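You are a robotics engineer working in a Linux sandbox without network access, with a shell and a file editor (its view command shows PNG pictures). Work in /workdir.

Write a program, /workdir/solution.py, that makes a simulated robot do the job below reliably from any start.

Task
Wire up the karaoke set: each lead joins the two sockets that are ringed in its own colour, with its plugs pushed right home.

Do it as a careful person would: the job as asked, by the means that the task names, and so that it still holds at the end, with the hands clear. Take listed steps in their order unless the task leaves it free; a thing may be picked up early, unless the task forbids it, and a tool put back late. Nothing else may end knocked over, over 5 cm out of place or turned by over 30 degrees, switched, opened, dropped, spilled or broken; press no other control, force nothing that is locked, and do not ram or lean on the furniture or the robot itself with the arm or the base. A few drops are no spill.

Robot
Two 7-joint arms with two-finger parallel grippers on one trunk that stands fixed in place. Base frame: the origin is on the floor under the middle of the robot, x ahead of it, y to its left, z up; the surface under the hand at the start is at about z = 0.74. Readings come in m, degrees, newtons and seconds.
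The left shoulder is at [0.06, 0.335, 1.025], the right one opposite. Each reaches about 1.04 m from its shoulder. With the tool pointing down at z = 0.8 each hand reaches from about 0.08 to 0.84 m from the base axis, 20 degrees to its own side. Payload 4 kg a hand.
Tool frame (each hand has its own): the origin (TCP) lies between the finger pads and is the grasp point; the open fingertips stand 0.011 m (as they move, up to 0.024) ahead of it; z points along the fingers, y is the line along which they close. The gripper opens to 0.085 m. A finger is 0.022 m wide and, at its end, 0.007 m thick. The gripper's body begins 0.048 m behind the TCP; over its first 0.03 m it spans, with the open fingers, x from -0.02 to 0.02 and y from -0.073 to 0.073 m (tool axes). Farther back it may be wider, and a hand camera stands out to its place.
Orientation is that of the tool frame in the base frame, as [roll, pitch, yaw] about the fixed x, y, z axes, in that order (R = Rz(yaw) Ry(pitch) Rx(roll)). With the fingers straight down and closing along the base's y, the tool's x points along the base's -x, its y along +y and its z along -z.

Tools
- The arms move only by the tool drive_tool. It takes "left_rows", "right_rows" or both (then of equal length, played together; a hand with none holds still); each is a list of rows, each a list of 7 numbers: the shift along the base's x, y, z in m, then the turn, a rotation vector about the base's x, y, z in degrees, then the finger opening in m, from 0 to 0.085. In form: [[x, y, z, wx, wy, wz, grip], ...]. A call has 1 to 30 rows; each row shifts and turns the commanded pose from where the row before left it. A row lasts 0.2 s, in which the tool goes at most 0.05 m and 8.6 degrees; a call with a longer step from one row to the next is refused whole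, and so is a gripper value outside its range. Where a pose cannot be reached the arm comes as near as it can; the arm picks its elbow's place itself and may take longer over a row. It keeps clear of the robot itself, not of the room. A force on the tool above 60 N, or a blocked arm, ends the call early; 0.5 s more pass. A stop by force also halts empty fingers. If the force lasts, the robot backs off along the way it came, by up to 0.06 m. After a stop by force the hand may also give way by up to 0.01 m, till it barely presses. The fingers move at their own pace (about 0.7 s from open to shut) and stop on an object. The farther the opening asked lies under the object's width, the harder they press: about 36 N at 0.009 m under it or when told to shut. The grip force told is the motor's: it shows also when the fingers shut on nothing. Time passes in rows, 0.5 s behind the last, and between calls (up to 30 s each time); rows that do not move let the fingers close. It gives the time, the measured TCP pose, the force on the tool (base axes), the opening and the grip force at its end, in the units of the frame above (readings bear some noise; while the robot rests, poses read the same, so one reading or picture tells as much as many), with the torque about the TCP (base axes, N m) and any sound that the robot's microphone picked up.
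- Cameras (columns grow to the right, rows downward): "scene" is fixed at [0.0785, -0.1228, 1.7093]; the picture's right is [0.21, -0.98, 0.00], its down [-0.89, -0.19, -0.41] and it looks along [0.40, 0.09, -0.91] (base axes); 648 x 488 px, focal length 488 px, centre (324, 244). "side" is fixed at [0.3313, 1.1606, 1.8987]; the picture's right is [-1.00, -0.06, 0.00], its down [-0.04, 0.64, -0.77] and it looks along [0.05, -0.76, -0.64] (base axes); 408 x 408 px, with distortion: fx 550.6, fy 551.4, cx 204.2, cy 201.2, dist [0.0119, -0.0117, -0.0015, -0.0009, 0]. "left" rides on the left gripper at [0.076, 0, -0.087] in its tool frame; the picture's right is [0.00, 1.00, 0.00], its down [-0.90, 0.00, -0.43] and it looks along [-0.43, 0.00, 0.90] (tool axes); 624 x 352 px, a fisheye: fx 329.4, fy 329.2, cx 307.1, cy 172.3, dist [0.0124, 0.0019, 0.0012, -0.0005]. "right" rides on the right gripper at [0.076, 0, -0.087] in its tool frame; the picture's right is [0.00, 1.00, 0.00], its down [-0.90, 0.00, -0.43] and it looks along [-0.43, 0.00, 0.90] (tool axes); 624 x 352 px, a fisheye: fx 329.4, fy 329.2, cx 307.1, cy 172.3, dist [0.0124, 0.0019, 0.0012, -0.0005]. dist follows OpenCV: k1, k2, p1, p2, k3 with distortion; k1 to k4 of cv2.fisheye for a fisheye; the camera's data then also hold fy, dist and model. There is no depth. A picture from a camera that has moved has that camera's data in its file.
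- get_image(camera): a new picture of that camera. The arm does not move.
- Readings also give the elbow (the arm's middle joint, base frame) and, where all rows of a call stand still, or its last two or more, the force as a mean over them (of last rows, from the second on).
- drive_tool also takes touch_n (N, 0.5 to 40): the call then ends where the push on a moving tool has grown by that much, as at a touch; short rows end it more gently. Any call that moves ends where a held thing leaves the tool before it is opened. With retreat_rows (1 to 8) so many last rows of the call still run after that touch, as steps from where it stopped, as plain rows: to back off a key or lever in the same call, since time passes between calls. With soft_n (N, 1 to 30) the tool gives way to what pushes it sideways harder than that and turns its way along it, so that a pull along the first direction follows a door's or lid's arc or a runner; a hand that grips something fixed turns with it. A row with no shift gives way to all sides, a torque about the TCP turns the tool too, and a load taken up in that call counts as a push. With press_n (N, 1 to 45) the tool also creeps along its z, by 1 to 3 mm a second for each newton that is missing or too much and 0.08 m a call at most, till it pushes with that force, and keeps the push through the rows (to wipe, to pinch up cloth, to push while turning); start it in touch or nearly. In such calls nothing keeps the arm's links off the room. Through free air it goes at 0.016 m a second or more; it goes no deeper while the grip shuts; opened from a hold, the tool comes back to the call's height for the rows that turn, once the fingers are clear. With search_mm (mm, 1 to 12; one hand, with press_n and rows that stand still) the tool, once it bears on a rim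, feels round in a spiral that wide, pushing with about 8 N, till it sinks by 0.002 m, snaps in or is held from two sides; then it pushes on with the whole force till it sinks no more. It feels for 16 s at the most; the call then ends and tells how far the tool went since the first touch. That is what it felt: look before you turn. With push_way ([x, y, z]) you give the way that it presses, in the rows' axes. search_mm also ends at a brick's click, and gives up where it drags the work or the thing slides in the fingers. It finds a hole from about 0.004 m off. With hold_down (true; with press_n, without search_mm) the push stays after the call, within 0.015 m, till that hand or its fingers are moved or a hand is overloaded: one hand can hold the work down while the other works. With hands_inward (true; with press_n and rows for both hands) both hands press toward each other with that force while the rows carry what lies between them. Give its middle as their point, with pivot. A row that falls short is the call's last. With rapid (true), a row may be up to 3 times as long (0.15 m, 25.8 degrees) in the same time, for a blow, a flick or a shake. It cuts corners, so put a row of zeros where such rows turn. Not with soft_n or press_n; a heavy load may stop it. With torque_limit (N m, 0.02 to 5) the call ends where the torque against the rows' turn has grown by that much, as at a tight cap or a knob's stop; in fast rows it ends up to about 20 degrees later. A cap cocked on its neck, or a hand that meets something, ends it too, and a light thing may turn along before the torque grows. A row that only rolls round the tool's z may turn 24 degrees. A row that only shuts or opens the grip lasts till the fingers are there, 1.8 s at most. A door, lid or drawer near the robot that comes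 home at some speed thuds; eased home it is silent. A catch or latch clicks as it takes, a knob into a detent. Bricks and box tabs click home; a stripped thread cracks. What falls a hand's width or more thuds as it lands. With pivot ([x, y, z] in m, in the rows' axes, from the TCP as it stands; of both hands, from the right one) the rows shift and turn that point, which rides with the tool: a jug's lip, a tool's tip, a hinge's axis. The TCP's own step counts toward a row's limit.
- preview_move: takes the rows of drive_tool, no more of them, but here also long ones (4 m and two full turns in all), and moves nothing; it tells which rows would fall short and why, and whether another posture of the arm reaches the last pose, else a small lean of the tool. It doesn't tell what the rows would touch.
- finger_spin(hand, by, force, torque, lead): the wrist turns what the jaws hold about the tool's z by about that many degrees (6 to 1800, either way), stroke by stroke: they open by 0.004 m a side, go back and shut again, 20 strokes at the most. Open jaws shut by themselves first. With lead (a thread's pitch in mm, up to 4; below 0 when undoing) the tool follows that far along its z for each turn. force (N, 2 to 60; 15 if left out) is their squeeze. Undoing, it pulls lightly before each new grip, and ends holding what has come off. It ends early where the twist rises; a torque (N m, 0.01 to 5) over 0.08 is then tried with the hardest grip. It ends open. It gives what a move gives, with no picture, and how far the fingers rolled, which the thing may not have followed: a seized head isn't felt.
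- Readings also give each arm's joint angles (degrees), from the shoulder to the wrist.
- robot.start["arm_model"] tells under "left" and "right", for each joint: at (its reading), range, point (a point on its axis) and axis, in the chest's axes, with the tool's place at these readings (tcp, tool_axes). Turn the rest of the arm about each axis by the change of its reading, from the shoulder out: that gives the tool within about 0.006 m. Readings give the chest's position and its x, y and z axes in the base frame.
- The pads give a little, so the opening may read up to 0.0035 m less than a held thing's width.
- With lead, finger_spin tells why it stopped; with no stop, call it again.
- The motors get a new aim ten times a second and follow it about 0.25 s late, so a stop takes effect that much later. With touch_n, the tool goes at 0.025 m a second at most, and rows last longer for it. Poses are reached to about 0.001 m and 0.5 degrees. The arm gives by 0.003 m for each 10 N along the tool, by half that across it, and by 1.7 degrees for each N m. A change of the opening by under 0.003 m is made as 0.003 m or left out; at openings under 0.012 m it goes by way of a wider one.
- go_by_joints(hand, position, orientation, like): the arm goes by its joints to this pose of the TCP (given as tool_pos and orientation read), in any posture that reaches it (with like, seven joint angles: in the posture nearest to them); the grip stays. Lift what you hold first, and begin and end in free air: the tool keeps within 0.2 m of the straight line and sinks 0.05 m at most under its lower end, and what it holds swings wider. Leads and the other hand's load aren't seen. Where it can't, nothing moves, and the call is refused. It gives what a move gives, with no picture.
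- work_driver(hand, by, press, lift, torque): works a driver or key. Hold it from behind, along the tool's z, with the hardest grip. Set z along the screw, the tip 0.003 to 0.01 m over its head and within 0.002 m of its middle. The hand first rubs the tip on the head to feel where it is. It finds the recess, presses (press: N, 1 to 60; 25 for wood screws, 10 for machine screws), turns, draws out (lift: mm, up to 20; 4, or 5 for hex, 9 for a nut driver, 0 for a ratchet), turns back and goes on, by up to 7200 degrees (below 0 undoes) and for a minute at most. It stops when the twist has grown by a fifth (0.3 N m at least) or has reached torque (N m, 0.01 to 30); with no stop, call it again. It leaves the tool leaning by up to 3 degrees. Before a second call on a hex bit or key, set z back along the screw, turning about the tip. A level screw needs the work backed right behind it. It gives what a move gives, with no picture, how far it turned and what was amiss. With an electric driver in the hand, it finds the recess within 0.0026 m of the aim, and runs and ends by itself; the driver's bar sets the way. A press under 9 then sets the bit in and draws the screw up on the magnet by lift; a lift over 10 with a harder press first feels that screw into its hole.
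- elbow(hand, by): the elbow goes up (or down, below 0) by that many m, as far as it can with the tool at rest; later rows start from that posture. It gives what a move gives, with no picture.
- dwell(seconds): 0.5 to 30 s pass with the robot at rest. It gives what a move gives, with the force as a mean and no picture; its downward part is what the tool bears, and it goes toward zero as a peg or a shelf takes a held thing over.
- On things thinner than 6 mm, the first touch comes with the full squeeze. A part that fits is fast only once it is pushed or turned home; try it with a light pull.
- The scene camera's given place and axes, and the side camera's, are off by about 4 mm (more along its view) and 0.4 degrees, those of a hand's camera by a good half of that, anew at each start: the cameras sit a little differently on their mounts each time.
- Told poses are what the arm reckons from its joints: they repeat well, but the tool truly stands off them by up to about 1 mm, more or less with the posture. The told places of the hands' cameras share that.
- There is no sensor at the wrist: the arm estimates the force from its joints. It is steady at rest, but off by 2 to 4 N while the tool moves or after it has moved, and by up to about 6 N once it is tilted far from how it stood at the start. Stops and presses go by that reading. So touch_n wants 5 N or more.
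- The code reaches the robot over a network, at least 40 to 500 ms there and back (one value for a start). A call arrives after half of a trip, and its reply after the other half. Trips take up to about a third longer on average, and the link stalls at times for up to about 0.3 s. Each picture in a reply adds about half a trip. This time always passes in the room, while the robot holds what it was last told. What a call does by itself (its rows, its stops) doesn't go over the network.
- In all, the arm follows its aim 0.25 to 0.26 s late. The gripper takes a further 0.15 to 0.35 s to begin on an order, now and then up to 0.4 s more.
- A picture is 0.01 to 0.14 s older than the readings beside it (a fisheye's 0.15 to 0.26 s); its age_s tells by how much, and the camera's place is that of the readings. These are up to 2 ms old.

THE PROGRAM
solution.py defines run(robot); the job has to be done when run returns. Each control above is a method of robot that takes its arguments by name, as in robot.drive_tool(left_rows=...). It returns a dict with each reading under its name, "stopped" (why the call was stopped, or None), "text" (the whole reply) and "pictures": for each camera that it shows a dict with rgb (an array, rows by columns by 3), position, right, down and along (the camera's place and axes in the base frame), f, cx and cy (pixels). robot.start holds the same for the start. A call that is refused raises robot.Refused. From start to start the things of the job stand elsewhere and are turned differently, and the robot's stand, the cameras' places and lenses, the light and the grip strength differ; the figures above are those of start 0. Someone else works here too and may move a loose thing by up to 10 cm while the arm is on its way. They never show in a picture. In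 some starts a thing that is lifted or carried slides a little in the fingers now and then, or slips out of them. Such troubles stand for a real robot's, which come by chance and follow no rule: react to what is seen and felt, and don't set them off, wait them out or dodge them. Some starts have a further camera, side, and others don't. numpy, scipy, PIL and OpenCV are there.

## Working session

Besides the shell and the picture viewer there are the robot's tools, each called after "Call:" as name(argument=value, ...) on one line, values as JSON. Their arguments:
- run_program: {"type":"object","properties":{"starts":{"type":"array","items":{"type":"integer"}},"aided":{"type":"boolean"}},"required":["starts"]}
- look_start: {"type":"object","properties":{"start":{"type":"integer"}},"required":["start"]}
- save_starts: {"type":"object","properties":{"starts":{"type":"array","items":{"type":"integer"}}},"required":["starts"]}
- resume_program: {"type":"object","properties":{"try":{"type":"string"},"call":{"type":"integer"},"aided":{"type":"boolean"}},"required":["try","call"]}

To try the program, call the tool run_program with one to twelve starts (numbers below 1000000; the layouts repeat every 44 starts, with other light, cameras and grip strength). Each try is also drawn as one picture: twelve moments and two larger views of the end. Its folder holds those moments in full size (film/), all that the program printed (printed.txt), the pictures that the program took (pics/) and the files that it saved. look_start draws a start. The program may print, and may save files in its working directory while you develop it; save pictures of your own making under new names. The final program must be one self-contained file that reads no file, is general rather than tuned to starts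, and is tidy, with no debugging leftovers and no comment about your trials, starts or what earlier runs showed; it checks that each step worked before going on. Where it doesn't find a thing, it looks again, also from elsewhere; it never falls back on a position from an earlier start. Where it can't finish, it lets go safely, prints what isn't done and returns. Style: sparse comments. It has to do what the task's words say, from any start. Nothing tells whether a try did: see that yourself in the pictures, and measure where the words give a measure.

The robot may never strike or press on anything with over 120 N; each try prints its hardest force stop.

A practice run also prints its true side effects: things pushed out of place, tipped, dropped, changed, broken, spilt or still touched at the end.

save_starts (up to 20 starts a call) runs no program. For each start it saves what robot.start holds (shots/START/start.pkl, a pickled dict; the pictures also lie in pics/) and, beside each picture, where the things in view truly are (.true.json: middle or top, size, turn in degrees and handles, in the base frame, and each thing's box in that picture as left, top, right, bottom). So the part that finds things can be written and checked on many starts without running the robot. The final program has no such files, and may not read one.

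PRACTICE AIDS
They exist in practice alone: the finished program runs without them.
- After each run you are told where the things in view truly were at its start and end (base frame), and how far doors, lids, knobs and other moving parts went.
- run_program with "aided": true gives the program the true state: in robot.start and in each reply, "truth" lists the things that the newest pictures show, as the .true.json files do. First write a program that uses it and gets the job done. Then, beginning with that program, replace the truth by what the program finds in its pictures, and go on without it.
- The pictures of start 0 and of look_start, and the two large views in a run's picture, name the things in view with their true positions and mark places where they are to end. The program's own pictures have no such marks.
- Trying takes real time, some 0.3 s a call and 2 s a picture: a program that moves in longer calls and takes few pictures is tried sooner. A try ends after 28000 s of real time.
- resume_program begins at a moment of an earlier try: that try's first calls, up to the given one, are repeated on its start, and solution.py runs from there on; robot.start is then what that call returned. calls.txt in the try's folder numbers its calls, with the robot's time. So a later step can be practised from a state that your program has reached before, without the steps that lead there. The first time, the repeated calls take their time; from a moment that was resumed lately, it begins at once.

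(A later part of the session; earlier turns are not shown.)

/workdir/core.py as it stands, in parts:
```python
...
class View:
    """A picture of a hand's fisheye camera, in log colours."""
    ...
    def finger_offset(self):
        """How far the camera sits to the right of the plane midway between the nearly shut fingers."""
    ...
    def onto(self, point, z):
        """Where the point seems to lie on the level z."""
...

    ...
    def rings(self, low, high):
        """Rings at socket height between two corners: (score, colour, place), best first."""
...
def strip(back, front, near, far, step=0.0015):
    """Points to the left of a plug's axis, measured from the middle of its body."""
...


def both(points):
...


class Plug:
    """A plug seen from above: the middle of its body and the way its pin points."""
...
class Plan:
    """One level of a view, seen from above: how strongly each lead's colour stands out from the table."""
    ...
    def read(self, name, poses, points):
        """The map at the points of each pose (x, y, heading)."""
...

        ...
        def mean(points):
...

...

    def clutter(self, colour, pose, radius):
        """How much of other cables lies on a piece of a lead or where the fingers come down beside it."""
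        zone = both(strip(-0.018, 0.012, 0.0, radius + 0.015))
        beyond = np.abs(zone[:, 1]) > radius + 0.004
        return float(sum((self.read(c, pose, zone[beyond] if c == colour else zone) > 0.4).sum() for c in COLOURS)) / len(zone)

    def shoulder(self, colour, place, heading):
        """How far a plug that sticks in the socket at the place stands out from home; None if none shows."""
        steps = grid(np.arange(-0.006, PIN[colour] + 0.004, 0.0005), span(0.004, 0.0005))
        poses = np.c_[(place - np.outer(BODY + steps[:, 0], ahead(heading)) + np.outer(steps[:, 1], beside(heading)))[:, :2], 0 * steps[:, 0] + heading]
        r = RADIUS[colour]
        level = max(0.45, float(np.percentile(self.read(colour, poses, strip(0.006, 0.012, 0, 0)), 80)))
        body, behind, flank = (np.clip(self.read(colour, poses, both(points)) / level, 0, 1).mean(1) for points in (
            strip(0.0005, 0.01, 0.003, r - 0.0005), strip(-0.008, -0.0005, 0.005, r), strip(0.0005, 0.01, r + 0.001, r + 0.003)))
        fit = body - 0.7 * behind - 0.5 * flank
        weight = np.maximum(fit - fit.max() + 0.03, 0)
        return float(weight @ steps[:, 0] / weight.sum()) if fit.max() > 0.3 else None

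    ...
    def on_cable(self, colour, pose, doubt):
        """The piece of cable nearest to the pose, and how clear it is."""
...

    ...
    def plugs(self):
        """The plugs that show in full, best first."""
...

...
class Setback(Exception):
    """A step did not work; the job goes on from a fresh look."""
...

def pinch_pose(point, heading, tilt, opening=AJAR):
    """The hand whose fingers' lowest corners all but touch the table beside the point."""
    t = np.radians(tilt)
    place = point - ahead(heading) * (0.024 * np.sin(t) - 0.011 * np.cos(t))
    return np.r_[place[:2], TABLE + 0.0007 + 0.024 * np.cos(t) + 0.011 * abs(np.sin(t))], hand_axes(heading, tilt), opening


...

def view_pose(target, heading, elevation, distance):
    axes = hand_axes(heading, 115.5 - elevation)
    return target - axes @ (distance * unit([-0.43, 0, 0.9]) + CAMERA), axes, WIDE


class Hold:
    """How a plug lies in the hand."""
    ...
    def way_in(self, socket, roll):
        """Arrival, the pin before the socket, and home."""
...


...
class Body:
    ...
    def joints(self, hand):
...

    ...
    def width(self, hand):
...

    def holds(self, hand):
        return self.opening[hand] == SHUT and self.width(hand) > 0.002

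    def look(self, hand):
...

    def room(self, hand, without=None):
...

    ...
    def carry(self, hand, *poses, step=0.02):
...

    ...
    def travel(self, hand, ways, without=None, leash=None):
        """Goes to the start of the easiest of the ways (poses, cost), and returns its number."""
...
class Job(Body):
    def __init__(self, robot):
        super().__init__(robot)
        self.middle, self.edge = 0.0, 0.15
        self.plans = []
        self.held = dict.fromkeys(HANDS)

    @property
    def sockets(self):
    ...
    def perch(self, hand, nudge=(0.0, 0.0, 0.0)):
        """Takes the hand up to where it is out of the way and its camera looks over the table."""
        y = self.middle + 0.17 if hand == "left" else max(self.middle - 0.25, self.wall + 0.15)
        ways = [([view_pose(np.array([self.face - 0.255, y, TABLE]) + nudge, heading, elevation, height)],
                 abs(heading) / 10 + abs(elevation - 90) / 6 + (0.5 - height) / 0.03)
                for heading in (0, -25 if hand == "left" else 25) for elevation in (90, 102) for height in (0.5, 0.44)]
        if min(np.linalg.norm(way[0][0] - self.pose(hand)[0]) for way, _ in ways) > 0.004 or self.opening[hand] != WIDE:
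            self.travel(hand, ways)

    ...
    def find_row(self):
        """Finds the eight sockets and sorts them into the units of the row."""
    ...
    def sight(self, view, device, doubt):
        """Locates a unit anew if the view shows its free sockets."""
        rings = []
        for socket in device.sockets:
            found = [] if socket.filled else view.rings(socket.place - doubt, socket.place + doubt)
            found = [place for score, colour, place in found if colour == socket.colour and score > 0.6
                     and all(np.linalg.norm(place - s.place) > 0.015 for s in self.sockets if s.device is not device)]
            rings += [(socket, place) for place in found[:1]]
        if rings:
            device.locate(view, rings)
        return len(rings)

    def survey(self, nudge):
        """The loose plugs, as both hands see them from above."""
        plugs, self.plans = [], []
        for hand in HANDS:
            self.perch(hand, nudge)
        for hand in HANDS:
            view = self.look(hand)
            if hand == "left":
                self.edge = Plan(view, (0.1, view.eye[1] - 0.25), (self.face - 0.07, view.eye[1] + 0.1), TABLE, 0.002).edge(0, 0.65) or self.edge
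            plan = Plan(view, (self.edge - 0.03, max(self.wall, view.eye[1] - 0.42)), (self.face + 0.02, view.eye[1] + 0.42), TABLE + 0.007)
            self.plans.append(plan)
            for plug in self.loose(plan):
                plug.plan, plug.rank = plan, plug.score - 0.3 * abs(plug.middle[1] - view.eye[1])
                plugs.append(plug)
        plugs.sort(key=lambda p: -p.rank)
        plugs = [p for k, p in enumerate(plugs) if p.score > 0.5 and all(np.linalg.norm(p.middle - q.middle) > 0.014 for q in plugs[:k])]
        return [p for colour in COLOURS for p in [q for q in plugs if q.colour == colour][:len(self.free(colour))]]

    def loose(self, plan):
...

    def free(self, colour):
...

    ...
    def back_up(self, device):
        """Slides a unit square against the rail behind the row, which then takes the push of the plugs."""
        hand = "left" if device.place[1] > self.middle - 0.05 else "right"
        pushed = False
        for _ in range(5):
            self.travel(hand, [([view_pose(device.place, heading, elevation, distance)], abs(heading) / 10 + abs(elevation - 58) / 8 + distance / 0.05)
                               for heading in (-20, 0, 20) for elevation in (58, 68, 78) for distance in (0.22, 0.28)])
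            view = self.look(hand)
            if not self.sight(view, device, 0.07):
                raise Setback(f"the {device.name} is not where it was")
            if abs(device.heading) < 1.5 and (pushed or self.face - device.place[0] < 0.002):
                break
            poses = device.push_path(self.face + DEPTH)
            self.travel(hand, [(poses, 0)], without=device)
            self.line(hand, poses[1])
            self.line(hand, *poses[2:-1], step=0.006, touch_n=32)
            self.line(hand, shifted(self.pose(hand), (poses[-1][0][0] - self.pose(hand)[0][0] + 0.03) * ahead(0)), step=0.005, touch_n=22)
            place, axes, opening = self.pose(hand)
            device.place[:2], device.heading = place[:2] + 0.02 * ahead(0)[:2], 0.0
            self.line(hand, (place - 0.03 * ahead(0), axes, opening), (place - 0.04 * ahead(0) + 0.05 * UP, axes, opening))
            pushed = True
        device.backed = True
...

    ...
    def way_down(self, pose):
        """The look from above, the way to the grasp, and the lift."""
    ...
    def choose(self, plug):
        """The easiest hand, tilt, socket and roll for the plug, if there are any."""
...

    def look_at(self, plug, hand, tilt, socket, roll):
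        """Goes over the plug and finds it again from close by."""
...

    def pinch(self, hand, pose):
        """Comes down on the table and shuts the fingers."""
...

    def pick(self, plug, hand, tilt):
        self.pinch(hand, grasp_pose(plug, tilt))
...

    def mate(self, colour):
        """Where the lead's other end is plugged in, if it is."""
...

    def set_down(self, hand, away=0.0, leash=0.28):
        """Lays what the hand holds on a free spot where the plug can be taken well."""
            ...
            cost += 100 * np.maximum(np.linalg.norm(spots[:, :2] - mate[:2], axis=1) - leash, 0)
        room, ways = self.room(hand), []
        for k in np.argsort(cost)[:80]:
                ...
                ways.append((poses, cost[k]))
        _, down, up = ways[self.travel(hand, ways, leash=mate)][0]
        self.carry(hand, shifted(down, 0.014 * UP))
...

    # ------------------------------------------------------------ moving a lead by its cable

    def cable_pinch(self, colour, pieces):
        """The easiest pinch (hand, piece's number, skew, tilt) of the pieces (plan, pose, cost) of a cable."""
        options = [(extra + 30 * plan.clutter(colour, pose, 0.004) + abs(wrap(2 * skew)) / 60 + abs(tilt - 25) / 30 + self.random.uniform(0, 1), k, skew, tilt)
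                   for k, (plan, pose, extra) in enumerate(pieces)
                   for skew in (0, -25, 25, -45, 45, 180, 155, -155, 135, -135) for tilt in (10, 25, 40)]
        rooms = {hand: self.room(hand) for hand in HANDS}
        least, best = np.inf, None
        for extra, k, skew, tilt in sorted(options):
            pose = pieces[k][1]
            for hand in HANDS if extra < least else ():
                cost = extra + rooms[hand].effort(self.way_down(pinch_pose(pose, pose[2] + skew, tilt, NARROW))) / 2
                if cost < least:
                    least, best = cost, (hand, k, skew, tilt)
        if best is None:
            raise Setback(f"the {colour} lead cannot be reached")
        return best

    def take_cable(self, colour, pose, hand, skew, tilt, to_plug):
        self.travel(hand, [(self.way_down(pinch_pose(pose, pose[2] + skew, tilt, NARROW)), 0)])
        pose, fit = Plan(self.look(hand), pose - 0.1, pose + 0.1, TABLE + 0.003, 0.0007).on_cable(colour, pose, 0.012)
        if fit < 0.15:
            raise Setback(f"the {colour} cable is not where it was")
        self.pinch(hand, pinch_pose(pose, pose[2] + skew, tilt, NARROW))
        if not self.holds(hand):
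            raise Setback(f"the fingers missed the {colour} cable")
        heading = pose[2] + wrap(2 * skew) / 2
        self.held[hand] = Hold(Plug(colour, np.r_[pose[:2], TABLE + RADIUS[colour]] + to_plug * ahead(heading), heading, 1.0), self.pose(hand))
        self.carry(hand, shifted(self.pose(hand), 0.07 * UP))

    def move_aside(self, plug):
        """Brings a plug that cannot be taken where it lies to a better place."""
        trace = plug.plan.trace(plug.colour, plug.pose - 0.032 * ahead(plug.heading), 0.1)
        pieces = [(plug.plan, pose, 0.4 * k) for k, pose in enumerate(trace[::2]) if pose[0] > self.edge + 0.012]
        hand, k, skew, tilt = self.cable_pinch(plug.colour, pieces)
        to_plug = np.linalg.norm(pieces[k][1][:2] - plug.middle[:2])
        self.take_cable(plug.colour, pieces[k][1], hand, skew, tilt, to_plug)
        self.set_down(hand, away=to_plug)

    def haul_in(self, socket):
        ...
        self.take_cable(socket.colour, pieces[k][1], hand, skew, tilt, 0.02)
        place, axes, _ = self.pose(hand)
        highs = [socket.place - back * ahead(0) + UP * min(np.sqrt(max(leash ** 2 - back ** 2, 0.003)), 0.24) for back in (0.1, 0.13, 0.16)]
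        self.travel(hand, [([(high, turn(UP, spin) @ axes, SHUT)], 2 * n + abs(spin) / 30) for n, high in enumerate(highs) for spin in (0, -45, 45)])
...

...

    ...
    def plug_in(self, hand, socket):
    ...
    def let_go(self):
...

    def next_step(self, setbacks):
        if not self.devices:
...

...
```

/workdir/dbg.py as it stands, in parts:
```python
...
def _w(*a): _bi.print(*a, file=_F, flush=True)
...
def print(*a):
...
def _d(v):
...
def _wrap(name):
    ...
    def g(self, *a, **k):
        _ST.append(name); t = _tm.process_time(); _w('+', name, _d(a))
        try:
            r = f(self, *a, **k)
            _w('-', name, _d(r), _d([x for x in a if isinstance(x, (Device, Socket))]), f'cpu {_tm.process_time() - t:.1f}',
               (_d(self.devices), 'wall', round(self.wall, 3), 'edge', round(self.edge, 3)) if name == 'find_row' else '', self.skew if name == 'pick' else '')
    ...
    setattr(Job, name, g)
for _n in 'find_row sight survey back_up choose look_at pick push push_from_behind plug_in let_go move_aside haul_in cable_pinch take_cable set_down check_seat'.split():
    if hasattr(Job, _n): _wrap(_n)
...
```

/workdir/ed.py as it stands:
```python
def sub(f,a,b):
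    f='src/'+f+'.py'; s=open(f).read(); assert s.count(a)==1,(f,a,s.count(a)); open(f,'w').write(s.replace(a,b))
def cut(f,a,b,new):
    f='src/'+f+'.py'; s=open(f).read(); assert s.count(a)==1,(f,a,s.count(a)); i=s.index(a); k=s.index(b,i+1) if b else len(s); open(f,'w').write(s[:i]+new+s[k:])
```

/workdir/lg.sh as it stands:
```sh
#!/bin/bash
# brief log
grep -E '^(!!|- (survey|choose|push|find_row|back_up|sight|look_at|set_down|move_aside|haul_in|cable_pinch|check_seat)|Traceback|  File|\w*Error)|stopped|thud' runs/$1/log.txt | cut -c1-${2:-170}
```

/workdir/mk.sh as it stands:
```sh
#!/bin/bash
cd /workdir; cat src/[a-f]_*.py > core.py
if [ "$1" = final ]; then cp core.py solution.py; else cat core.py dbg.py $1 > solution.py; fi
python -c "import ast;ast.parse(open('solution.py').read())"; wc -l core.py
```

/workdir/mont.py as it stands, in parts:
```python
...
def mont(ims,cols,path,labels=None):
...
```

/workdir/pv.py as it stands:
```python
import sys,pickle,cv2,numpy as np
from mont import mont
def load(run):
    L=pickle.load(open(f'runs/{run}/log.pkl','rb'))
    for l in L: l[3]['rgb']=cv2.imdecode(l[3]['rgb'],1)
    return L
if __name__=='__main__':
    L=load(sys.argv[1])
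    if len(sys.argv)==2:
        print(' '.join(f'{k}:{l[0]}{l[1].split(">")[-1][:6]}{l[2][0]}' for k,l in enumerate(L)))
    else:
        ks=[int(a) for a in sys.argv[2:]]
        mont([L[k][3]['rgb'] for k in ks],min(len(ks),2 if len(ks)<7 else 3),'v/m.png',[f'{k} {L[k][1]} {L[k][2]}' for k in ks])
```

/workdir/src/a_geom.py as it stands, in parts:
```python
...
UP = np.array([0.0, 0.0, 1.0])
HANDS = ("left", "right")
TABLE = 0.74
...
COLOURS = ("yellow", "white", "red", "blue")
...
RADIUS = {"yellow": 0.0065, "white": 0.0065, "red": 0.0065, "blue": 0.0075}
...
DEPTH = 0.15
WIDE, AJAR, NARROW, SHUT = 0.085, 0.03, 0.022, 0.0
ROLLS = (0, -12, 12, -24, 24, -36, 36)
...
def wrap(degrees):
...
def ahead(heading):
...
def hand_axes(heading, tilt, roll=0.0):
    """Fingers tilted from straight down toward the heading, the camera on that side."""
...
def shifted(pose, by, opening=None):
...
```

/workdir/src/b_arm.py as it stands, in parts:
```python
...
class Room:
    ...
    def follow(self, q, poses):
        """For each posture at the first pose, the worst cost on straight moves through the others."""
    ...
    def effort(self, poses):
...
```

```bash
cd /workdir; python pv.py 017_start0 | cut -c1-700; python - <<'EOF'
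from off import *
import pv
from mont import mont
A=pv.load('017_start1');B=pv.load('017_start0')
v=View(A[4][3]); print(v.rings(np.array([.49,-.41]),np.array([.63,-.27])), v.eye)
ks=[k for k,l in enumerate(B) if l[1]=='survey']
mont([A[4][3]['rgb']]+[B[k][3]['rgb'] for k in (ks[3],ks[4],ks[6],ks[11],ks[15])],2,'v/m.png',['mic']+[ks[3],ks[4],ks[6],ks[11],ks[15]])
EOF
grep -n -A14 -m2 '+ take_cable' runs/017_start0/log.txt | cut -c1-170
```

```text
0:2find_rl 1:4find_rr 2:7surveyl 3:8surveyr 4:10take_cr 5:23surveyl 6:24surveyr 7:26look_al 8:31pickl 9:35plug_il 10:51check_l 11:53surveyl 12:54surveyr 13:56take_cl 14:69surveyl 15:70surveyr 16:72look_al 17:77pickl 18:81plug_il 19:95check_l 20:98surveyl 21:99surveyr 22:101take_cr 23:114surveyl 24:115surveyr 25:117take_cl 26:131surveyl 27:132surveyr 28:134take_cr 29:147surveyl 30:148surveyr 31:150take_cr 32:163surveyl 33:164surveyr 34:166take_cr 35:179surveyl 36:180surveyr 37:182take_cr 38:195surveyl 39:196surveyr 40:198take_cr 41:211surveyl 42:212surveyr 43:214take_cr 44:227surveyl 45:228surveyr 46:230take_cr 47:243surveyl 48:244surveyr 49:246look_ar 50:251pickr 51:255plug_ir 52:275check_r 
[(0.45169570316881286, 'blue', array([ 0.561, -0.339,  0.782]))] [ 0.503 -0.338  1.056]
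16:+ take_cable [blue _ right -135 40 0.0320]
17-9 move_aside>take_cable r go t 44.9 [0.4997, -0.2843, 0.8494] [179.8, -39.9, -37.6] F [1.7, -2.0, -0.2] g 0.0853 0.0 ([31, 32, 1, 128, 86, 36, -147], 0.9)  
18-10 move_aside>take_cable PIC 4 right
19-11 move_aside>take_cable r dr t 47.8 [0.4997, -0.2844, 0.8492] [179.7, -39.9, -37.6] F [1.7, -1.9, -0.3] g 0.0224 0.2   
20-12 move_aside>take_cable r dr t 49.4 [0.5697, -0.2973, 0.7801] [-179.8, -40.2, -38.0] F [1.0, -0.8, -0.9] g 0.0224 0.0   
21-13 move_aside>take_cable r dr t 50.8 [0.5692, -0.2952, 0.7664] [-179.7, -40.2, -37.9] F [0.6, -0.6, 0.4] g 0.0224 0.0   
22-14 move_aside>take_cable r dr t 52.6 [0.5693, -0.2954, 0.7665] [179.8, -39.9, -37.1] F [1.0, -0.8, -0.6] g 0.0024 36.1   
23-15 move_aside>take_cable r dr t 54.3 [0.5689, -0.2954, 0.8366] [179.8, -39.8, -37.1] F [2.1, -0.6, -1.9] g 0.0024 36.2   
24-- take_cable None [] cpu 0.1  
25-+ set_down [right]
26-+ choose [<blue [0.4893, -0.1901] h45 s1.00>]
27-- choose [right 35 <blue@microphone [0.6089, -0.3884]> 0] [] cpu 0.1  
28-+ choose [<blue [0.4864, -0.1879] h60 s1.00>]
29-- choose [right 35 <blue@microphone [0.6089, -0.3884]> 0] [] cpu 0.2  
30-+ choose [<blue [0.5093, -0.1701] h45 s1.00>]
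--
92:+ take_cable [yellow _ left 0 25 0.0719]
93-55 move_aside>take_cable l go t 146.5 [0.4391, 0.1417, 0.8545] [-179.8, -24.9, -89.4] F [0.8, -1.3, 0.1] g 0.0847 0.0 ([-28, 42, -56, 115, -160, -31, -124], 1.9)  
94-56 move_aside>take_cable PIC 13 left
95-57 move_aside>take_cable l dr t 149.2 [0.4391, 0.1417, 0.8544] [-179.8, -24.9, -89.4] F [0.8, -1.3, 0.1] g 0.0224 0.1   
96-58 move_aside>take_cable l dr t 150.7 [0.4398, 0.1297, 0.7806] [179.6, -25.1, -92.2] F [1.7, 0.7, 1.4] g 0.0224 0.1   
97-59 move_aside>take_cable l dr t 152.0 [0.4389, 0.129, 0.7675] [-179.9, -24.9, -92.3] F [-0.5, -0.6, 0.8] g 0.0224 0.2   
98-60 move_aside>take_cable l dr t 153.9 [0.44, 0.1293, 0.7681] [-179.9, -24.9, -92.3] F [-0.7, -0.8, 1.0] g 0.0024 35.9   
99-61 move_aside>take_cable l dr t 155.5 [0.4394, 0.129, 0.8383] [-179.9, -24.9, -92.3] F [0.1, -0.5, -0.4] g 0.0024 35.7   
100-- take_cable None [] cpu 0.1  
101-+ set_down [left]
102-+ choose [<yellow [0.5115, -0.007] h-30 s1.00>]
103-- choose [left 45 <yellow@player [0.6095, 0.0062]> 0] [] cpu 0.1  
104-+ choose [<yellow [0.5093, -0.0099] h-45 s1.00>]
105-- choose [left 45 <yellow@player [0.6095, 0.0062]> 0] [] cpu 0.1  
106-+ choose [<yellow [0.5115, -0.027] h-30 s1.00>]
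```

View /workdir/v/m.png

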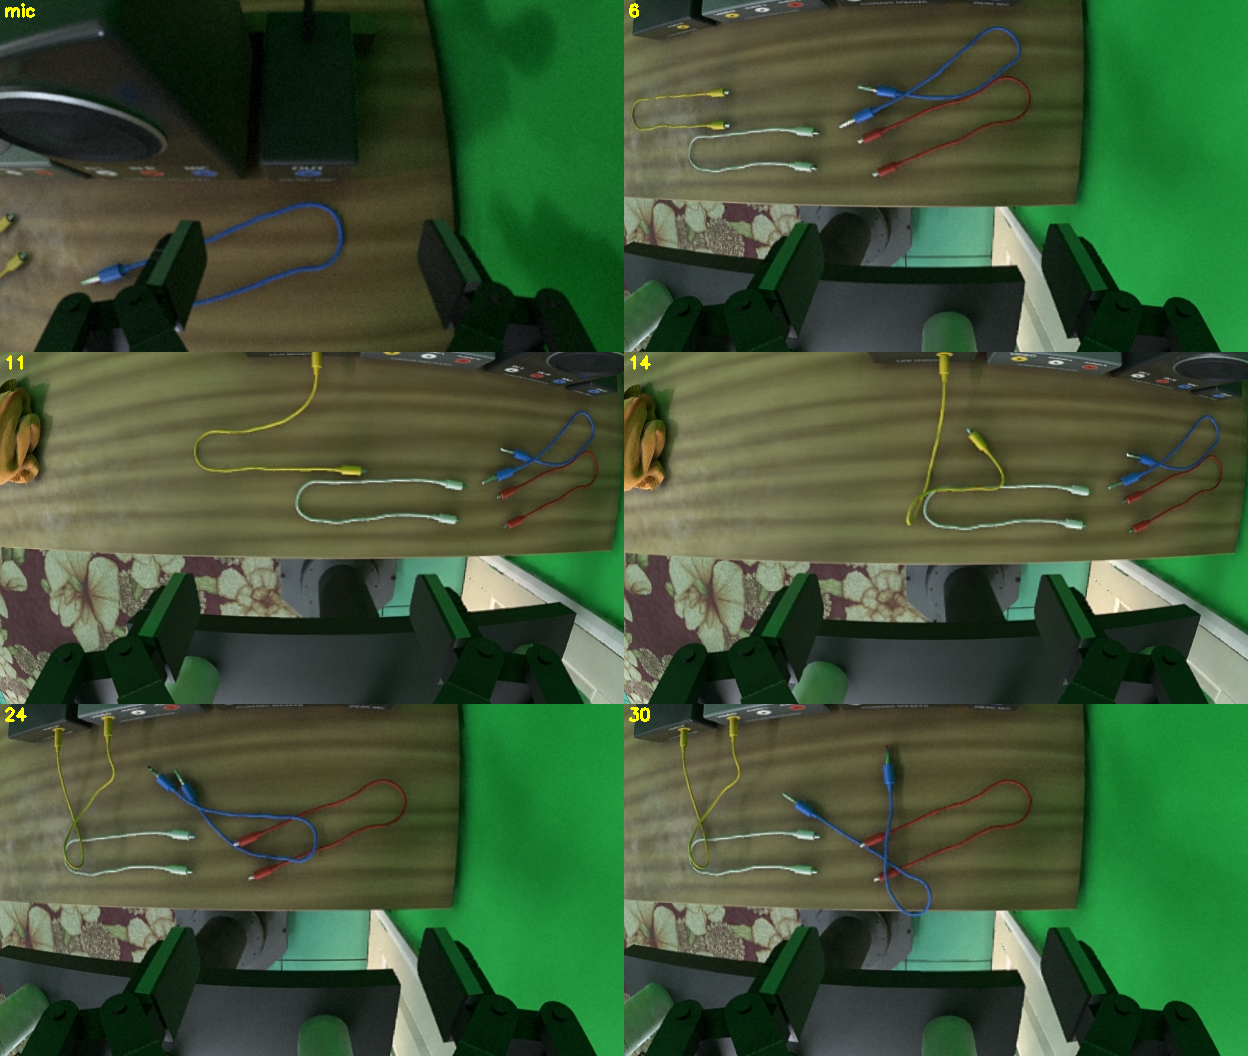

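```bash
cd /workdir; python - <<'EOF'
from off import *
import pv
B=pv.load('017_start0')
for k in (3,6,11,24,27,30,33,36):
    v=View(B[k][3]); plan=Plan(v,(.28,v.eye[1]-.35),(.62,v.eye[1]+.35),TABLE+.007)
    o=[]
    for p in plan.plugs():
        if p.score>.5:
            r=RADIUS[p.colour];zone = both(strip(-0.018, 0.012, 0.0, r + 0.015));beyond = np.abs(zone[:, 1]) > r + 0.004
            o.append(f'{p.colour[0]}{p.heading:.0f}'+str([int((plan.read(c, p.pose, zone[beyond] if c == p.colour else zone) > 0.4).sum()) for c in COLOURS]))
    print(k,len(zone),*o)
EOF
grep -n -B1 -A26 -m1 '+ plug_in \[right <blue' runs/017_start0/log.txt | cut -c1-160; grep -n -B3 -m1 'stopped on its way' runs/017_start0/log.txt | cut -c1-260
```

```text
3 704 b97[0, 117, 0, 0] r115[0, 0, 0, 0] r115[0, 0, 0, 0] b98[0, 93, 0, 0] w-98[0, 0, 0, 0] w-99[0, 0, 0, 0]
6 704 r115[0, 0, 0, 0] b113[0, 95, 0, 0] r115[0, 0, 0, 0] w-99[0, 0, 0, 0] b80[0, 154, 0, 24] w-99[0, 0, 0, 0]
11 704 w-99[0, 0, 0, 0] w-99[0, 0, 0, 0] b112[0, 76, 0, 0] y-92[0, 74, 0, 0]
24 704 r116[0, 9, 0, 0] r114[0, 15, 0, 0] b51[0, 101, 0, 0] w-99[0, 0, 0, 0] w-99[0, 0, 0, 0] b34[0, 81, 0, 0] y-57[5, 0, 0, 0] w-96[0, 0, 54, 11]
27 704 w-99[0, 0, 0, 0] w-99[0, 0, 0, 0] b57[0, 102, 0, 0] b19[0, 98, 0, 0] r113[0, 85, 0, 41] r117[0, 84, 0, 15] y-56[6, 0, 0, 0]
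30 704 w-99[0, 0, 0, 0] b6[0, 97, 0, 0] w-98[0, 0, 0, 0] b58[0, 104, 0, 0] r114[0, 51, 0, 18] y-163[2, 0, 0, 0]
33 704 w-98[0, 0, 0, 0] w-98[0, 0, 0, 0] b59[0, 93, 0, 0] r115[0, 11, 0, 0] r114[0, 38, 0, 13] b19[0, 97, 0, 0] y-57[2, 0, 0, 0]
36 704 b58[0, 101, 0, 0] b3[0, 91, 0, 0] w-99[0, 0, 0, 0] w-98[0, 0, 0, 0] r114[0, 54, 0, 16] y-56[6, 0, 0, 0]
497-- pick None [] cpu 0.0  {'left': 0.0010746812386156648, 'right': -0.0005373406193078324}
498:+ plug_in [right <blue@microphone [0.6089, -0.3884]>]
499-253 plug_in r dr t 590.2 [0.5326, -0.3894, 0.8368] [179.8, -34.9, 0.8] F [0.5, 0.3, -0.6] g 0.015 34.9   
500-254 plug_in r dr t 591.6 [0.5333, -0.3891, 0.8024] [179.7, -34.9, 0.8] F [0.9, -1.1, -0.4] g 0.015 35.9   
501-255 plug_in PIC 51 right
502-256 plug_in r dr t 593.5 [0.5467, -0.3887, 0.802] [-179.5, -35.3, 0.4] F [0.9, -1.1, 0.4] g 0.015 35.1   
503-+ push [right [_ _ 0.0000] _ 36]
504-257 plug_in>push r dr t 594.7 [0.5516, -0.3877, 0.802] [179.7, -34.9, 0.8] F [-1.2, -1.2, -0.8] g 0.015 36.1   
505-258 plug_in>push r dr t 596.0 [0.5545, -0.3877, 0.8016] [-179.5, -35.2, 0.9] F [-1.2, 0.6, -1.4] g 0.015 35.5   
506-259 plug_in>push r dr t 597.1 [0.5551, -0.3883, 0.8012] [180.0, -34.7, 0.7] F [-3.2, -0.1, -1.6] g 0.015 35.7   
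507-260 plug_in>push r dr t 598.3 [0.5607, -0.3881, 0.8034] [179.6, -35.9, 0.9] F [0.6, 0.9, -1.5] g 0.015 36.0   
508-261 plug_in>push r dr t 599.5 [0.5647, -0.388, 0.8029] [-179.6, -34.9, 0.2] F [-4.3, -2.7, 1.4] g 0.015 35.5   
509-262 plug_in>push r dr t 600.7 [0.5675, -0.388, 0.8017] [179.7, -35.1, 0.9] F [-3.0, -2.0, 0.9] g 0.015 35.8   
510-263 plug_in>push r dr t 602.0 [0.5697, -0.388, 0.8017] [179.8, -35.0, 0.9] F [-3.1, -1.7, 0.1] g 0.015 35.6   
511-264 plug_in>push r dr t 603.2 [0.5718, -0.3878, 0.8016] [-179.7, -34.6, 0.3] F [-5.8, -2.3, -1.3] g 0.015 35.8   
512-265 plug_in>push r dr t 604.5 [0.5727, -0.3877, 0.8011] [-180.0, -35.1, 0.7] F [-6.7, -2.0, 0.2] g 0.015 36.0   
513-266 plug_in>push r dr t 605.7 [0.5737, -0.3875, 0.8014] [-179.9, -34.7, 0.7] F [-10.6, -0.6, 0.9] g 0.015 35.7   
514-267 plug_in>push r dr t 606.9 [0.5744, -0.3877, 0.8013] [-180.0, -34.8, 0.9] F [-14.8, -1.6, 3.1] g 0.015 35.5   
515-268 plug_in>push r dr t 608.1 [0.5802, -0.3874, 0.8012] [179.8, -35.3, 0.9] F [-8.4, -1.5, -1.3] g 0.015 35.6   
516-269 plug_in>push r dr t 609.3 [0.5826, -0.3872, 0.8015] [-179.8, -35.1, 0.5] F [-8.9, -1.4, -2.7] g 0.015 35.2   
517-270 plug_in>push r dr t 610.5 [0.5847, -0.3875, 0.8018] [-179.9, -34.8, 0.8] F [-11.5, -1.6, -0.4] g 0.015 35.6   ['heard: snap']
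518-271 plug_in>push r dr t 611.7 [0.5847, -0.3875, 0.8018] [-179.8, -34.8, 0.6] F [-1.2, -1.4, -2.9] g 0.015 36.3   
519-- push True [] cpu 0.0  
520-+ check_seat [right <blue@microphone [0.6099, -0.3873]>]
521-272 plug_in>check_seat r dr t 613.5 [0.5856, -0.3874, 0.8028] [-179.8, -34.8, 1.1] F [0.8, -1.3, -0.5] g 0.0296 0.0   
522-273 plug_in>check_seat r dr t 615.5 [0.5552, -0.3875, 0.8631] [-179.8, -34.8, 1.1] F [1.3, -0.2, -1.6] g 0.0296 0.0   
523-274 plug_in>check_seat r dr t 617.8 [0.5556, -0.3874, 0.8628] [-179.8, -34.8, 1.1] F [1.3, -0.2, -1.6] g 0.0853 0.1   
524-275 plug_in>check_seat PIC 52 right
107-- choose [left 45 <yellow@player [0.6095, 0.0062]> 0] [] cpu 0.1  
108-62 move_aside>set_down l go t 160.3 [0.4651, 0.0519, 0.8762] [-158.2, 5.5, -176.0] F [-0.4, -0.9, -0.8] g 0.0024 35.6 ([-14, 42, -59, 109, -140, -33, -66], 0.7)  
109-63 move_aside>set_down l go t 169.8 [0.4365, 0.0365, 0.828] [-179.9, -24.7, -30.0] F [-0.1, -0.7, -0.2] g 0.002 36.1 ([12, 37, -41, 123, -91, -28, 87], 0.6)  
110:!! the left arm stopped on its way: None
```

```bash
cd /workdir; grep -h -oE ' g -?0\.00[01][0-9]* [0-9.]+' runs/*/log.txt | sort | uniq -c | sort -rn | head; python - <<'EOF'
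from ed import *
cut('c_see','    def clutter','    def shoulder','''    def clutter(self, colour, pose, radius):
        """How much of other cables lies on a piece of a lead or where the fingers come down beside it."""
        zone = both(strip(-0.014, 0.012, 0.0, radius + 0.012))
        own = self.read(colour, pose, zone)[0]
        other = np.max([self.read(c, pose, zone)[0] for c in COLOURS if c != colour], 0)
        return float(np.where(np.abs(zone[:, 1]) > radius + 0.004, np.maximum(own, other) > 0.4, other > 0.4 + 2 * own).mean())

''')
sub('a_geom','WIDE, AJAR, NARROW, SHUT = 0.085, 0.03, 0.022, 0.0','CABLE_RADIUS = 0.002\nWIDE, AJAR, SHUT = 0.085, 0.03, 0.0')
cut('d_set','def pinch_pose','def view_pose','''def pinch_pose(piece, radius, tilt, skew=0.0):
    """The open hand astride a piece of a lead (x, y, heading), its fingers' lowest corners all but on the table."""
    t, across, heading = np.radians(tilt), np.radians(wrap(2 * skew) / 2), piece[2] + skew
    opening = max(0.02, 2 * radius / np.cos(across) + 0.018 * abs(np.tan(across)) + 0.011)
    place = piece[:2] - ahead(heading)[:2] * 0.024 * np.sin(t)
    return np.r_[place, TABLE + 0.0007 + 0.024 * np.cos(t) + 0.011 * np.sin(t)], hand_axes(heading, tilt), opening


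def grasp_pose(plug, tilt):
    """The fingers on the plug's body, their front corners just behind its front."""
    middle = plug.front - ahead(plug.heading) * (0.003 + 0.011 * np.cos(np.radians(tilt)))
    return pinch_pose(np.r_[middle[:2], plug.heading], RADIUS[plug.colour], tilt)


''')
sub('e_bot','self.width(hand) > 0.002','self.width(hand) > 0.0012')
sub('f_job','''        ways = [([view_pose(np.array([self.face - 0.255, y, TABLE]) + nudge, heading, elevation, height)],
                 abs(heading) / 10 + abs(elevation - 90) / 6 + (0.5 - height) / 0.03)
                for heading in (0, -25 if hand == "left" else 25) for elevation in (90, 102) for height in (0.5, 0.44)]
''','''        ways = [([view_pose(np.array([self.face - back, y, TABLE]) + nudge, heading, elevation, height)],
                 abs(heading) / 4 + abs(elevation - 90) / 6 + abs(0.51 - height) / 0.02)
                for heading in (0, -25 if hand == "left" else 25) for elevation, back in ((90, 0.25), (102, 0.24)) for height in (0.51, 0.44)]
''')
sub('f_job','''            self.travel(hand, [([view_pose(device.place, heading, elevation, distance)], abs(heading) / 10 + abs(elevation - 58) / 8 + distance / 0.05)
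                               for heading in (-20, 0, 20) for elevation in (58, 68, 78) for distance in (0.22, 0.28)])
            view = self.look(hand)
            if not self.sight(view, device, 0.07):
                raise Setback(f"the {device.name} is not where it was")
''','''            self.look_for(hand, device)
''')
sub('f_job','''    def survey(self''','''    def look_for(self, hand, device):
        for doubt, stray in ((0.07, 0.0), (0.13, 6.0), (0.13, 12.0)):
            self.travel(hand, [([view_pose(device.place, heading, elevation, distance + stray / 150)],
                                abs(heading) / 10 + ((elevation - 55) / 8) ** 2 + distance / 0.05 + self.random.uniform(0, stray))
                               for heading in (-20, 0, 20) for elevation in (55, 63, 71) for distance in (0.22, 0.28, 0.36)])
            if self.sight(self.look(hand), device, doubt):
                return
        raise Setback(f"the {device.name} is not to be found")

    def survey(self''')
sub('f_job','colour == socket.colour and score > 0.6','colour == socket.colour and score > 0.55')
cut('f_job','    def look_at','    def pinch','''    def find_again(self, hand, plug):
        plan = Plan(self.look(hand), plug.middle - 0.13, plug.middle + 0.13, TABLE + RADIUS[plug.colour], 0.0007)
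        near = [p for p in self.loose(plan) if p.colour == plug.colour and p.score > 0.45]
        found = min(near, key=lambda p: np.linalg.norm(p.middle - plug.middle), default=None)
        if found is None or np.linalg.norm(found.middle - plug.middle) > 0.025 or abs(wrap(found.heading - plug.heading)) > 20:
            raise Setback(f"the {plug.colour} plug is not where it was")
        return found

''')
cut('f_job','    def pick','    def mate','''    def pick(self, plug, hand, tilt, socket, roll):
        down = self.way_down(grasp_pose(plug, tilt))
        self.travel(hand, [(down + Hold(plug, down[2]).way_in(socket, roll), 0), (down, 8)])
        plug = self.find_again(hand, plug)
        self.pinch(hand, grasp_pose(plug, tilt))
        if abs(self.width(hand) - 2 * RADIUS[plug.colour]) > 0.002:
            raise Setback(f"the fingers did not get the {plug.colour} plug alone")
        self.held[hand] = Hold(plug, self.pose(hand))
        self.skew[hand] = self.look(hand).finger_offset()
        self.carry(hand, shifted(self.pose(hand), 0.07 * UP))

''')
cut('f_job','        room, ways = self.room(hand), []','        _, down, up','''        room, ways, straight = self.room(hand), [], False
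        for k in np.argsort(cost)[:150]:
            plug = Plug(hold.colour, np.r_[spots[k, :2], TABLE + RADIUS[hold.colour]], spots[k, 2], 1.0)
            pose = hold.pose(plug.front, plug.heading)
            poses = [shifted(pose, 0.06 * UP), pose, shifted(pose, 0.07 * UP, AJAR)]
            straight = room.follow(self.joints(hand)[None], [self.pose(hand)] + poses)[0] + cost[k] - cost.min() < 15
            if (straight or len(ways) < 3 and room.effort(poses) < 10) and self.choose(plug):
                ways.append((poses, cost[k] - cost.min()))
                if straight:
                    break
''')
sub('f_job','room, ways, straight = self.room(hand), [], False','room, ways = self.room(hand), []')
cut('f_job','    # ------------------------------------------------------------ moving a lead by its cable','        place, axes, _ = self.pose(hand)\n        highs','''    # ------------------------------------------------------------ moving a lead

    def take_lead(self, plan, colour, pieces, plug=None):
        """Lifts the lead by the easiest of its pieces (pose, radius, cost), and returns that piece's number."""
        options = []
        for k, (piece, radius, extra) in enumerate(pieces):
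            extra += 40 * plan.clutter(colour, piece, radius)
            options += [(extra + abs(wrap(2 * skew)) / 60 + abs(tilt - 20) / 30 + self.random.uniform(0, 1), k, tilt, skew)
                        for skew in (0, -25, 25, -45, 45, 180, 155, -155, 135, -135) for tilt in (5, 20, 30, 40)]
        rooms = {hand: self.room(hand) for hand in HANDS}
        least, best = np.inf, None
        for extra, k, tilt, skew in sorted(options):
            down = self.way_down(pinch_pose(*pieces[k][:2], tilt, skew))
            for hand in HANDS if extra < least else ():
                cost = extra + rooms[hand].effort(down) / 2 + (hand == "left") * (colour in ("red", "blue"))
                if cost < least:
                    least, best = cost, (hand, k, tilt, skew, down)
        if best is None:
            raise Setback(f"the {colour} lead cannot be reached")
        hand, k, tilt, skew, down = best
        piece, radius, _ = pieces[k]
        self.travel(hand, [(down, 0)])
        if radius > CABLE_RADIUS:
            piece, to_plug = self.find_again(hand, plug).pose, 0.0
        else:
            to_plug = np.linalg.norm(piece[:2] - plug.middle[:2]) if plug else 0.02
            piece, fit = Plan(self.look(hand), piece - 0.1, piece + 0.1, TABLE + 0.003, 0.0007).on_cable(colour, piece, 0.012)
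            if fit < 0.15:
                raise Setback(f"the {colour} cable is not where it was")
        self.pinch(hand, pinch_pose(piece, radius, tilt, skew))
        if not self.holds(hand):
            raise Setback(f"the fingers missed the {colour} lead")
        heading = piece[2] + wrap(2 * skew) / 2
        self.held[hand] = Hold(Plug(colour, np.r_[piece[:2], TABLE + RADIUS[colour]] + to_plug * ahead(heading), heading, 1.0), self.pose(hand))
        self.carry(hand, shifted(self.pose(hand), 0.07 * UP))
        return hand, k

    def move_aside(self, plug):
        """Brings a plug that cannot be taken where it lies to a better place."""
        trace = plug.plan.trace(plug.colour, plug.pose - 0.032 * ahead(plug.heading), 0.1)
        pieces = [(plug.pose, RADIUS[plug.colour], 0.0)]
        pieces += [(piece, CABLE_RADIUS, 4 + 0.4 * k) for k, piece in enumerate(trace[::2]) if piece[0] > self.edge + 0.012]
        hand, k = self.take_lead(plug.plan, plug.colour, pieces, plug)
        self.set_down(hand, away=np.linalg.norm(pieces[k][0][:2] - plug.middle[:2]))

    def haul_in(self, socket):
        """Follows the cable from the socket as far as it shows, and draws its hidden end toward the row."""
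        start = socket.place - 0.05 * ahead(socket.device.heading)
        traces = [(plan, plan.trace(socket.colour, np.r_[plan.view.onto(start, plan.z)[:2], socket.device.heading], 0.42)) for plan in self.plans]
        plan, trace = max(traces, key=lambda t: len(t[1]))
        trace = trace[np.cumprod(trace[:, 0] > self.edge + 0.02) > 0]
        numbers = range(len(trace) - 1, max(len(trace) - 22, 20), -2)
        hand, k = self.take_lead(plan, socket.colour, [(trace[n] + [0, 0, 180], CABLE_RADIUS, 0.25 * (len(trace) - n)) for n in numbers])
        leash = 0.03 + 0.005 * numbers[k]
''')
cut('f_job','    def next_step','def run','''    def next_step(self):
        if not self.devices:
            self.find_row()
        for device in self.devices:
            if not device.backed and (abs(device.heading) > 1.0 or self.face - device.place[0] > 0.003):
                for hand in HANDS:
                    self.perch(hand)
                self.back_up(device)
        plugs = self.survey(self.random.uniform(-0.04, 0.04, 3) * [1, 1, 0] * (max(self.tries.values()) > 2))
        leads = {colour: sorted((p for p in plugs if p.colour == colour), key=lambda p: -p.middle[0]) for colour in COLOURS if self.free(colour)}
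        colour = min(leads, key=lambda c: (self.tries[c] // 5, len(self.free(c)) + 2 * (not leads[c]), self.face - max((p.middle[0] for p in leads[c]), default=0)))
        self.tries[colour] += 1
        own = leads[colour]
        if not own:
            if self.mate(colour) is None or self.tries[colour] % 3 == 1:
                raise Setback(f"no loose {colour} plug is in sight")
            return self.haul_in(next(s for s in self.sockets if s.colour == colour and s.filled))
        if own[-1].middle[0] < self.edge + 0.07:
            own.reverse()
        for plug in own if self.tries[colour] % 4 else ():
            choice = plug.plan.clutter(colour, plug.pose, RADIUS[colour]) < 0.02 and self.choose(plug)
            if choice:
                self.pick(plug, *choice)
                self.plug_in(choice[0], choice[2])
                self.tries[colour] = 0
                return
        self.move_aside(max(own, key=lambda p: p.score // 0.6 - abs(p.middle[0] - self.face + 0.17)))

    def work(self):
        idle = 0
        while idle < 12 and not (self.devices and all(s.filled for s in self.sockets)):
            done = sum(s.filled for s in self.sockets)
            try:
                self.next_step()
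            except Setback as setback:
                print(setback)
                self.let_go()
            idle = 0 if sum(s.filled for s in self.sockets) > done else idle + 1
        for hand in HANDS:
            self.perch(hand)
        for socket in self.sockets:
            if not socket.filled:
                print(f"Not done: {socket} is still empty.")


''')
sub('f_job','        self.held = dict.fromkeys(HANDS)\n','        self.held = dict.fromkeys(HANDS)\n        self.tries = dict.fromkeys(COLOURS, 0)\n')
s=open('dbg.py').read().replace("cable_pinch take_cable","take_lead find_again").replace("            _w('-', name,","            if not (name == 'choose' and 'set_down' in _ST): _w('-', name,").replace("t = _tm.process_time(); _w('+', name, _d(a))","t = _tm.process_time(); name == 'choose' or _w('+', name, _d(a))"); open('dbg.py','w').write(s)
open('lg.sh','w').write('''#!/bin/bash
grep -E '^(!!|- (survey|choose|push_f|find_row|back_up|sight|set_down|take_lead|haul_in|check_seat)|Traceback|  File|\\w*Error)|thud|above 60|blocked' runs/$1/log.txt | sed -E 's/ cpu [0-9.]+//; s/ \\[\\]//; s/(0\\.[0-9]{3})[0-9]/\\1/g; s/0\\././g; s/<(yellow|white|red|blue) \\[/<\\1[/g; s/yellow/y/g; s/white/w/g; s/blue/b/g' | cut -c1-${2:-170}
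''')
EOF
./mk.sh
```

```text
1177 core.py
```

Call:
run_program(starts=[1,2,3], aided=true)

```text
start 1: the program ran to its end; ended at 887 s after 444 calls; force stops 1, the hardest at 70 N; side effects: red lead is still touched; picture: runs/018_start1/film.png
truly, at the start (base frame, m): yellow lead middle [0.405, 0.154, 0.747]; yellow plug middle [0.455, 0.024, 0.746], turned 33.0 degrees; yellow plug middle [0.501, 0.054, 0.746], turned 33.0 degrees; white lead middle [0.387, 0.244, 0.743]; white plug middle [0.336, 0.113, 0.746], turned -10.0 degrees; white plug middle [0.39, 0.104, 0.746], turned -10.0 degrees; red lead middle [0.328, -0.213, 0.743]; red plug middle [0.281, -0.081, 0.746], turned 8.0 degrees; red plug middle [0.336, -0.073, 0.746], turned 8.0 degrees; blue lead middle [0.484, -0.273, 0.743]; blue plug middle [0.406, -0.144, 0.747], turned 21.0 degrees; blue plug middle [0.457, -0.124, 0.747], turned 21.0 degrees; small screen middle [0.617, 0.202, 0.853], turned -87.0 degrees; powered speaker middle [0.635, -0.195, 0.865], turned -90.0 degrees; disc player middle [0.635, 0.0, 0.777], turned -90.0 degrees; desk microphone middle [0.635, -0.338, 0.876], turned -90.0 degrees
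truly, at the end (base frame, m): yellow lead middle [0.339, 0.006, 0.77]; yellow plug middle [0.403, -0.002, 0.781], turned 153.0 degrees; yellow plug middle [0.458, 0.174, 0.782], turned 120.0 degrees; white lead middle [0.29, -0.032, 0.687]; white plug middle [0.254, -0.025, 0.474], turned -22.0 degrees; white plug middle [0.451, -0.028, 0.781], turned 150.0 degrees; red lead middle [0.228, -0.147, 0.713]; red plug middle [0.281, -0.029, 0.747], turned -46.0 degrees; red plug middle [0.369, -0.188, 0.747], turned -99.0 degrees; blue lead middle [0.367, -0.287, 0.749]; blue plug middle [0.468, -0.264, 0.782], turned -138.0 degrees; blue plug middle [0.409, -0.146, 0.748], turned -11.0 degrees; powered speaker middle [0.633, -0.222, 0.865], turned -88.0 degrees; desk microphone middle [0.528, -0.33, 0.876], turned -138.0 degrees; small screen middle [0.514, 0.249, 0.853], turned -54.0 degrees; disc player middle [0.494, 0.051, 0.777], turned -28.0 degrees
the fingers came down on something | the fingers came down on something | the white plug is not where it was | the right arm stopped on its way: stopped (right hand): the force on the tool passed its l | the red socket of the speaker is not where it was | the red socket of the speaker is not where it was | the red socket of the player is not where it was | Not done: the red socket of the player is still empty. | Not done: the white socket of the speaker is still empty. | Not done: the red socket of the speaker is still empty. | Not done: the blue socket of the speaker is still empty. cpu 49

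start 2: the program ran to its end; ended at 1136 s after 550 calls; force stops 0; side effects: none; picture: runs/018_start2/film.png
truly, at the start (base frame, m): yellow lead middle [0.449, 0.187, 0.743]; yellow plug middle [0.424, 0.052, 0.746], turned -6.0 degrees; yellow plug middle [0.475, 0.046, 0.746], turned 2.0 degrees; white lead middle [0.318, 0.187, 0.744]; white plug middle [0.286, 0.054, 0.747], turned 164.0 degrees; white plug middle [0.345, 0.056, 0.746], turned -164.0 degrees; red lead middle [0.28, -0.224, 0.743]; red plug middle [0.293, -0.084, 0.746], turned -17.0 degrees; red plug middle [0.346, -0.1, 0.746], turned -17.0 degrees; blue lead middle [0.451, -0.278, 0.743]; blue plug middle [0.457, -0.128, 0.747], turned -13.0 degrees; blue plug middle [0.511, -0.14, 0.747], turned -13.0 degrees; small screen middle [0.595, 0.218, 0.853], turned -55.0 degrees; powered speaker middle [0.635, -0.195, 0.865], turned -90.0 degrees; disc player middle [0.635, 0.0, 0.777], turned -90.0 degrees; desk microphone middle [0.633, -0.345, 0.876], turned -93.0 degrees
truly, at the end (base frame, m): yellow lead middle [0.414, 0.133, 0.758]; yellow plug middle [0.546, 0.055, 0.782], turned 89.0 degrees; yellow plug middle [0.546, 0.215, 0.782], turned 90.0 degrees; white lead middle [0.427, -0.074, 0.771]; white plug middle [0.547, -0.001, 0.782], turned -88.0 degrees; white plug middle [0.547, -0.143, 0.782], turned -91.0 degrees; red lead middle [0.425, -0.134, 0.759]; red plug middle [0.546, -0.195, 0.782], turned -90.0 degrees; red plug middle [0.547, -0.056, 0.781], turned -89.0 degrees; blue lead middle [0.4, -0.366, 0.751]; blue plug middle [0.557, -0.346, 0.782], turned -90.0 degrees; blue plug middle [0.384, -0.224, 0.748], turned -37.0 degrees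; powered speaker middle [0.636, -0.195, 0.865], turned -90.0 degrees; desk microphone middle [0.636, -0.346, 0.876], turned -90.0 degrees
the left arm finds no free way | the right arm cannot get there | the right arm cannot get there | the right arm cannot get there | the right arm cannot get there | the right arm cannot get there | the right arm cannot get there | the right arm cannot get there | the right arm cannot get there | the right arm cannot get there | the right arm cannot get there | the right arm cannot get there | the right arm cannot get there | the right arm cannot get there | the right arm cannot get there | the left arm finds no free way | the left arm finds no free way | the right arm cannot get there | the right arm cannot get there | Not done: the blue socket of the speaker is still empty. cpu 184

start 3: the program ran to its end; ended at 762 s after 411 calls; force stops 0; side effects: none; picture: runs/018_start3/film.png
truly, at the start (base frame, m): yellow lead middle [0.418, 0.111, 0.743]; yellow plug middle [0.471, -0.019, 0.746], turned 33.0 degrees; yellow plug middle [0.517, 0.011, 0.746], turned 33.0 degrees; white lead middle [0.372, 0.282, 0.743]; white plug middle [0.383, 0.142, 0.747], turned 16.0 degrees; white plug middle [0.437, 0.157, 0.746], turned 16.0 degrees; red lead middle [0.424, -0.368, 0.743]; red plug middle [0.383, -0.234, 0.746], turned 6.0 degrees; red plug middle [0.437, -0.228, 0.746], turned 6.0 degrees; blue lead middle [0.544, -0.253, 0.743]; blue plug middle [0.529, -0.104, 0.747], turned -5.0 degrees; blue plug middle [0.584, -0.108, 0.747], turned -5.0 degrees; powered speaker middle [0.685, -0.195, 0.865], turned -90.0 degrees; desk microphone middle [0.685, -0.338, 0.876], turned -90.0 degrees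; small screen middle [0.654, 0.201, 0.853], turned -83.0 degrees; disc player middle [0.685, 0.0, 0.777], turned -90.0 degrees
truly, at the end (base frame, m): yellow lead middle [0.475, 0.069, 0.758]; yellow plug middle [0.596, 0.055, 0.781], turned 91.0 degrees; yellow plug middle [0.596, 0.171, 0.782], turned 92.0 degrees; white lead middle [0.485, -0.013, 0.762]; white plug middle [0.595, -0.142, 0.782], turned 87.0 degrees; white plug middle [0.597, 0.001, 0.782], turned 89.0 degrees; red lead middle [0.5, -0.178, 0.774]; red plug middle [0.597, -0.055, 0.782], turned -89.0 degrees; red plug middle [0.596, -0.195, 0.782], turned -91.0 degrees; blue lead middle [0.478, -0.234, 0.766]; blue plug middle [0.606, -0.337, 0.782], turned -90.0 degrees; blue plug middle [0.583, -0.109, 0.747], turned 126.0 degrees; desk microphone middle [0.686, -0.338, 0.876], turned -90.0 degrees; powered speaker middle [0.685, -0.195, 0.865], turned -90.0 degrees; disc player middle [0.686, 0.0, 0.777], turned -90.0 degrees
the left arm cannot get there | the left arm cannot get there | the left arm finds no free way | the left arm finds no free way | the left arm finds no free way | the left arm finds no free way | the left arm finds no free way | the left arm finds no free way | the left arm finds no free way | the left arm finds no free way | the left arm finds no free way | the left arm finds no free way | the left arm finds no free way | the left arm finds no free way | CRASH 170, in work
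    self.perch(hand)
    ~~~~~~~~~~^^^^^^
  File "solution.py", line 787, in perch
    self.travel(hand, ways)
    ~~~~~~~~~~~^^^^^^^^^^^^
  File "solution.py", line 756, in travel
    raise Setback(f"the {hand} arm finds cpu 49
```

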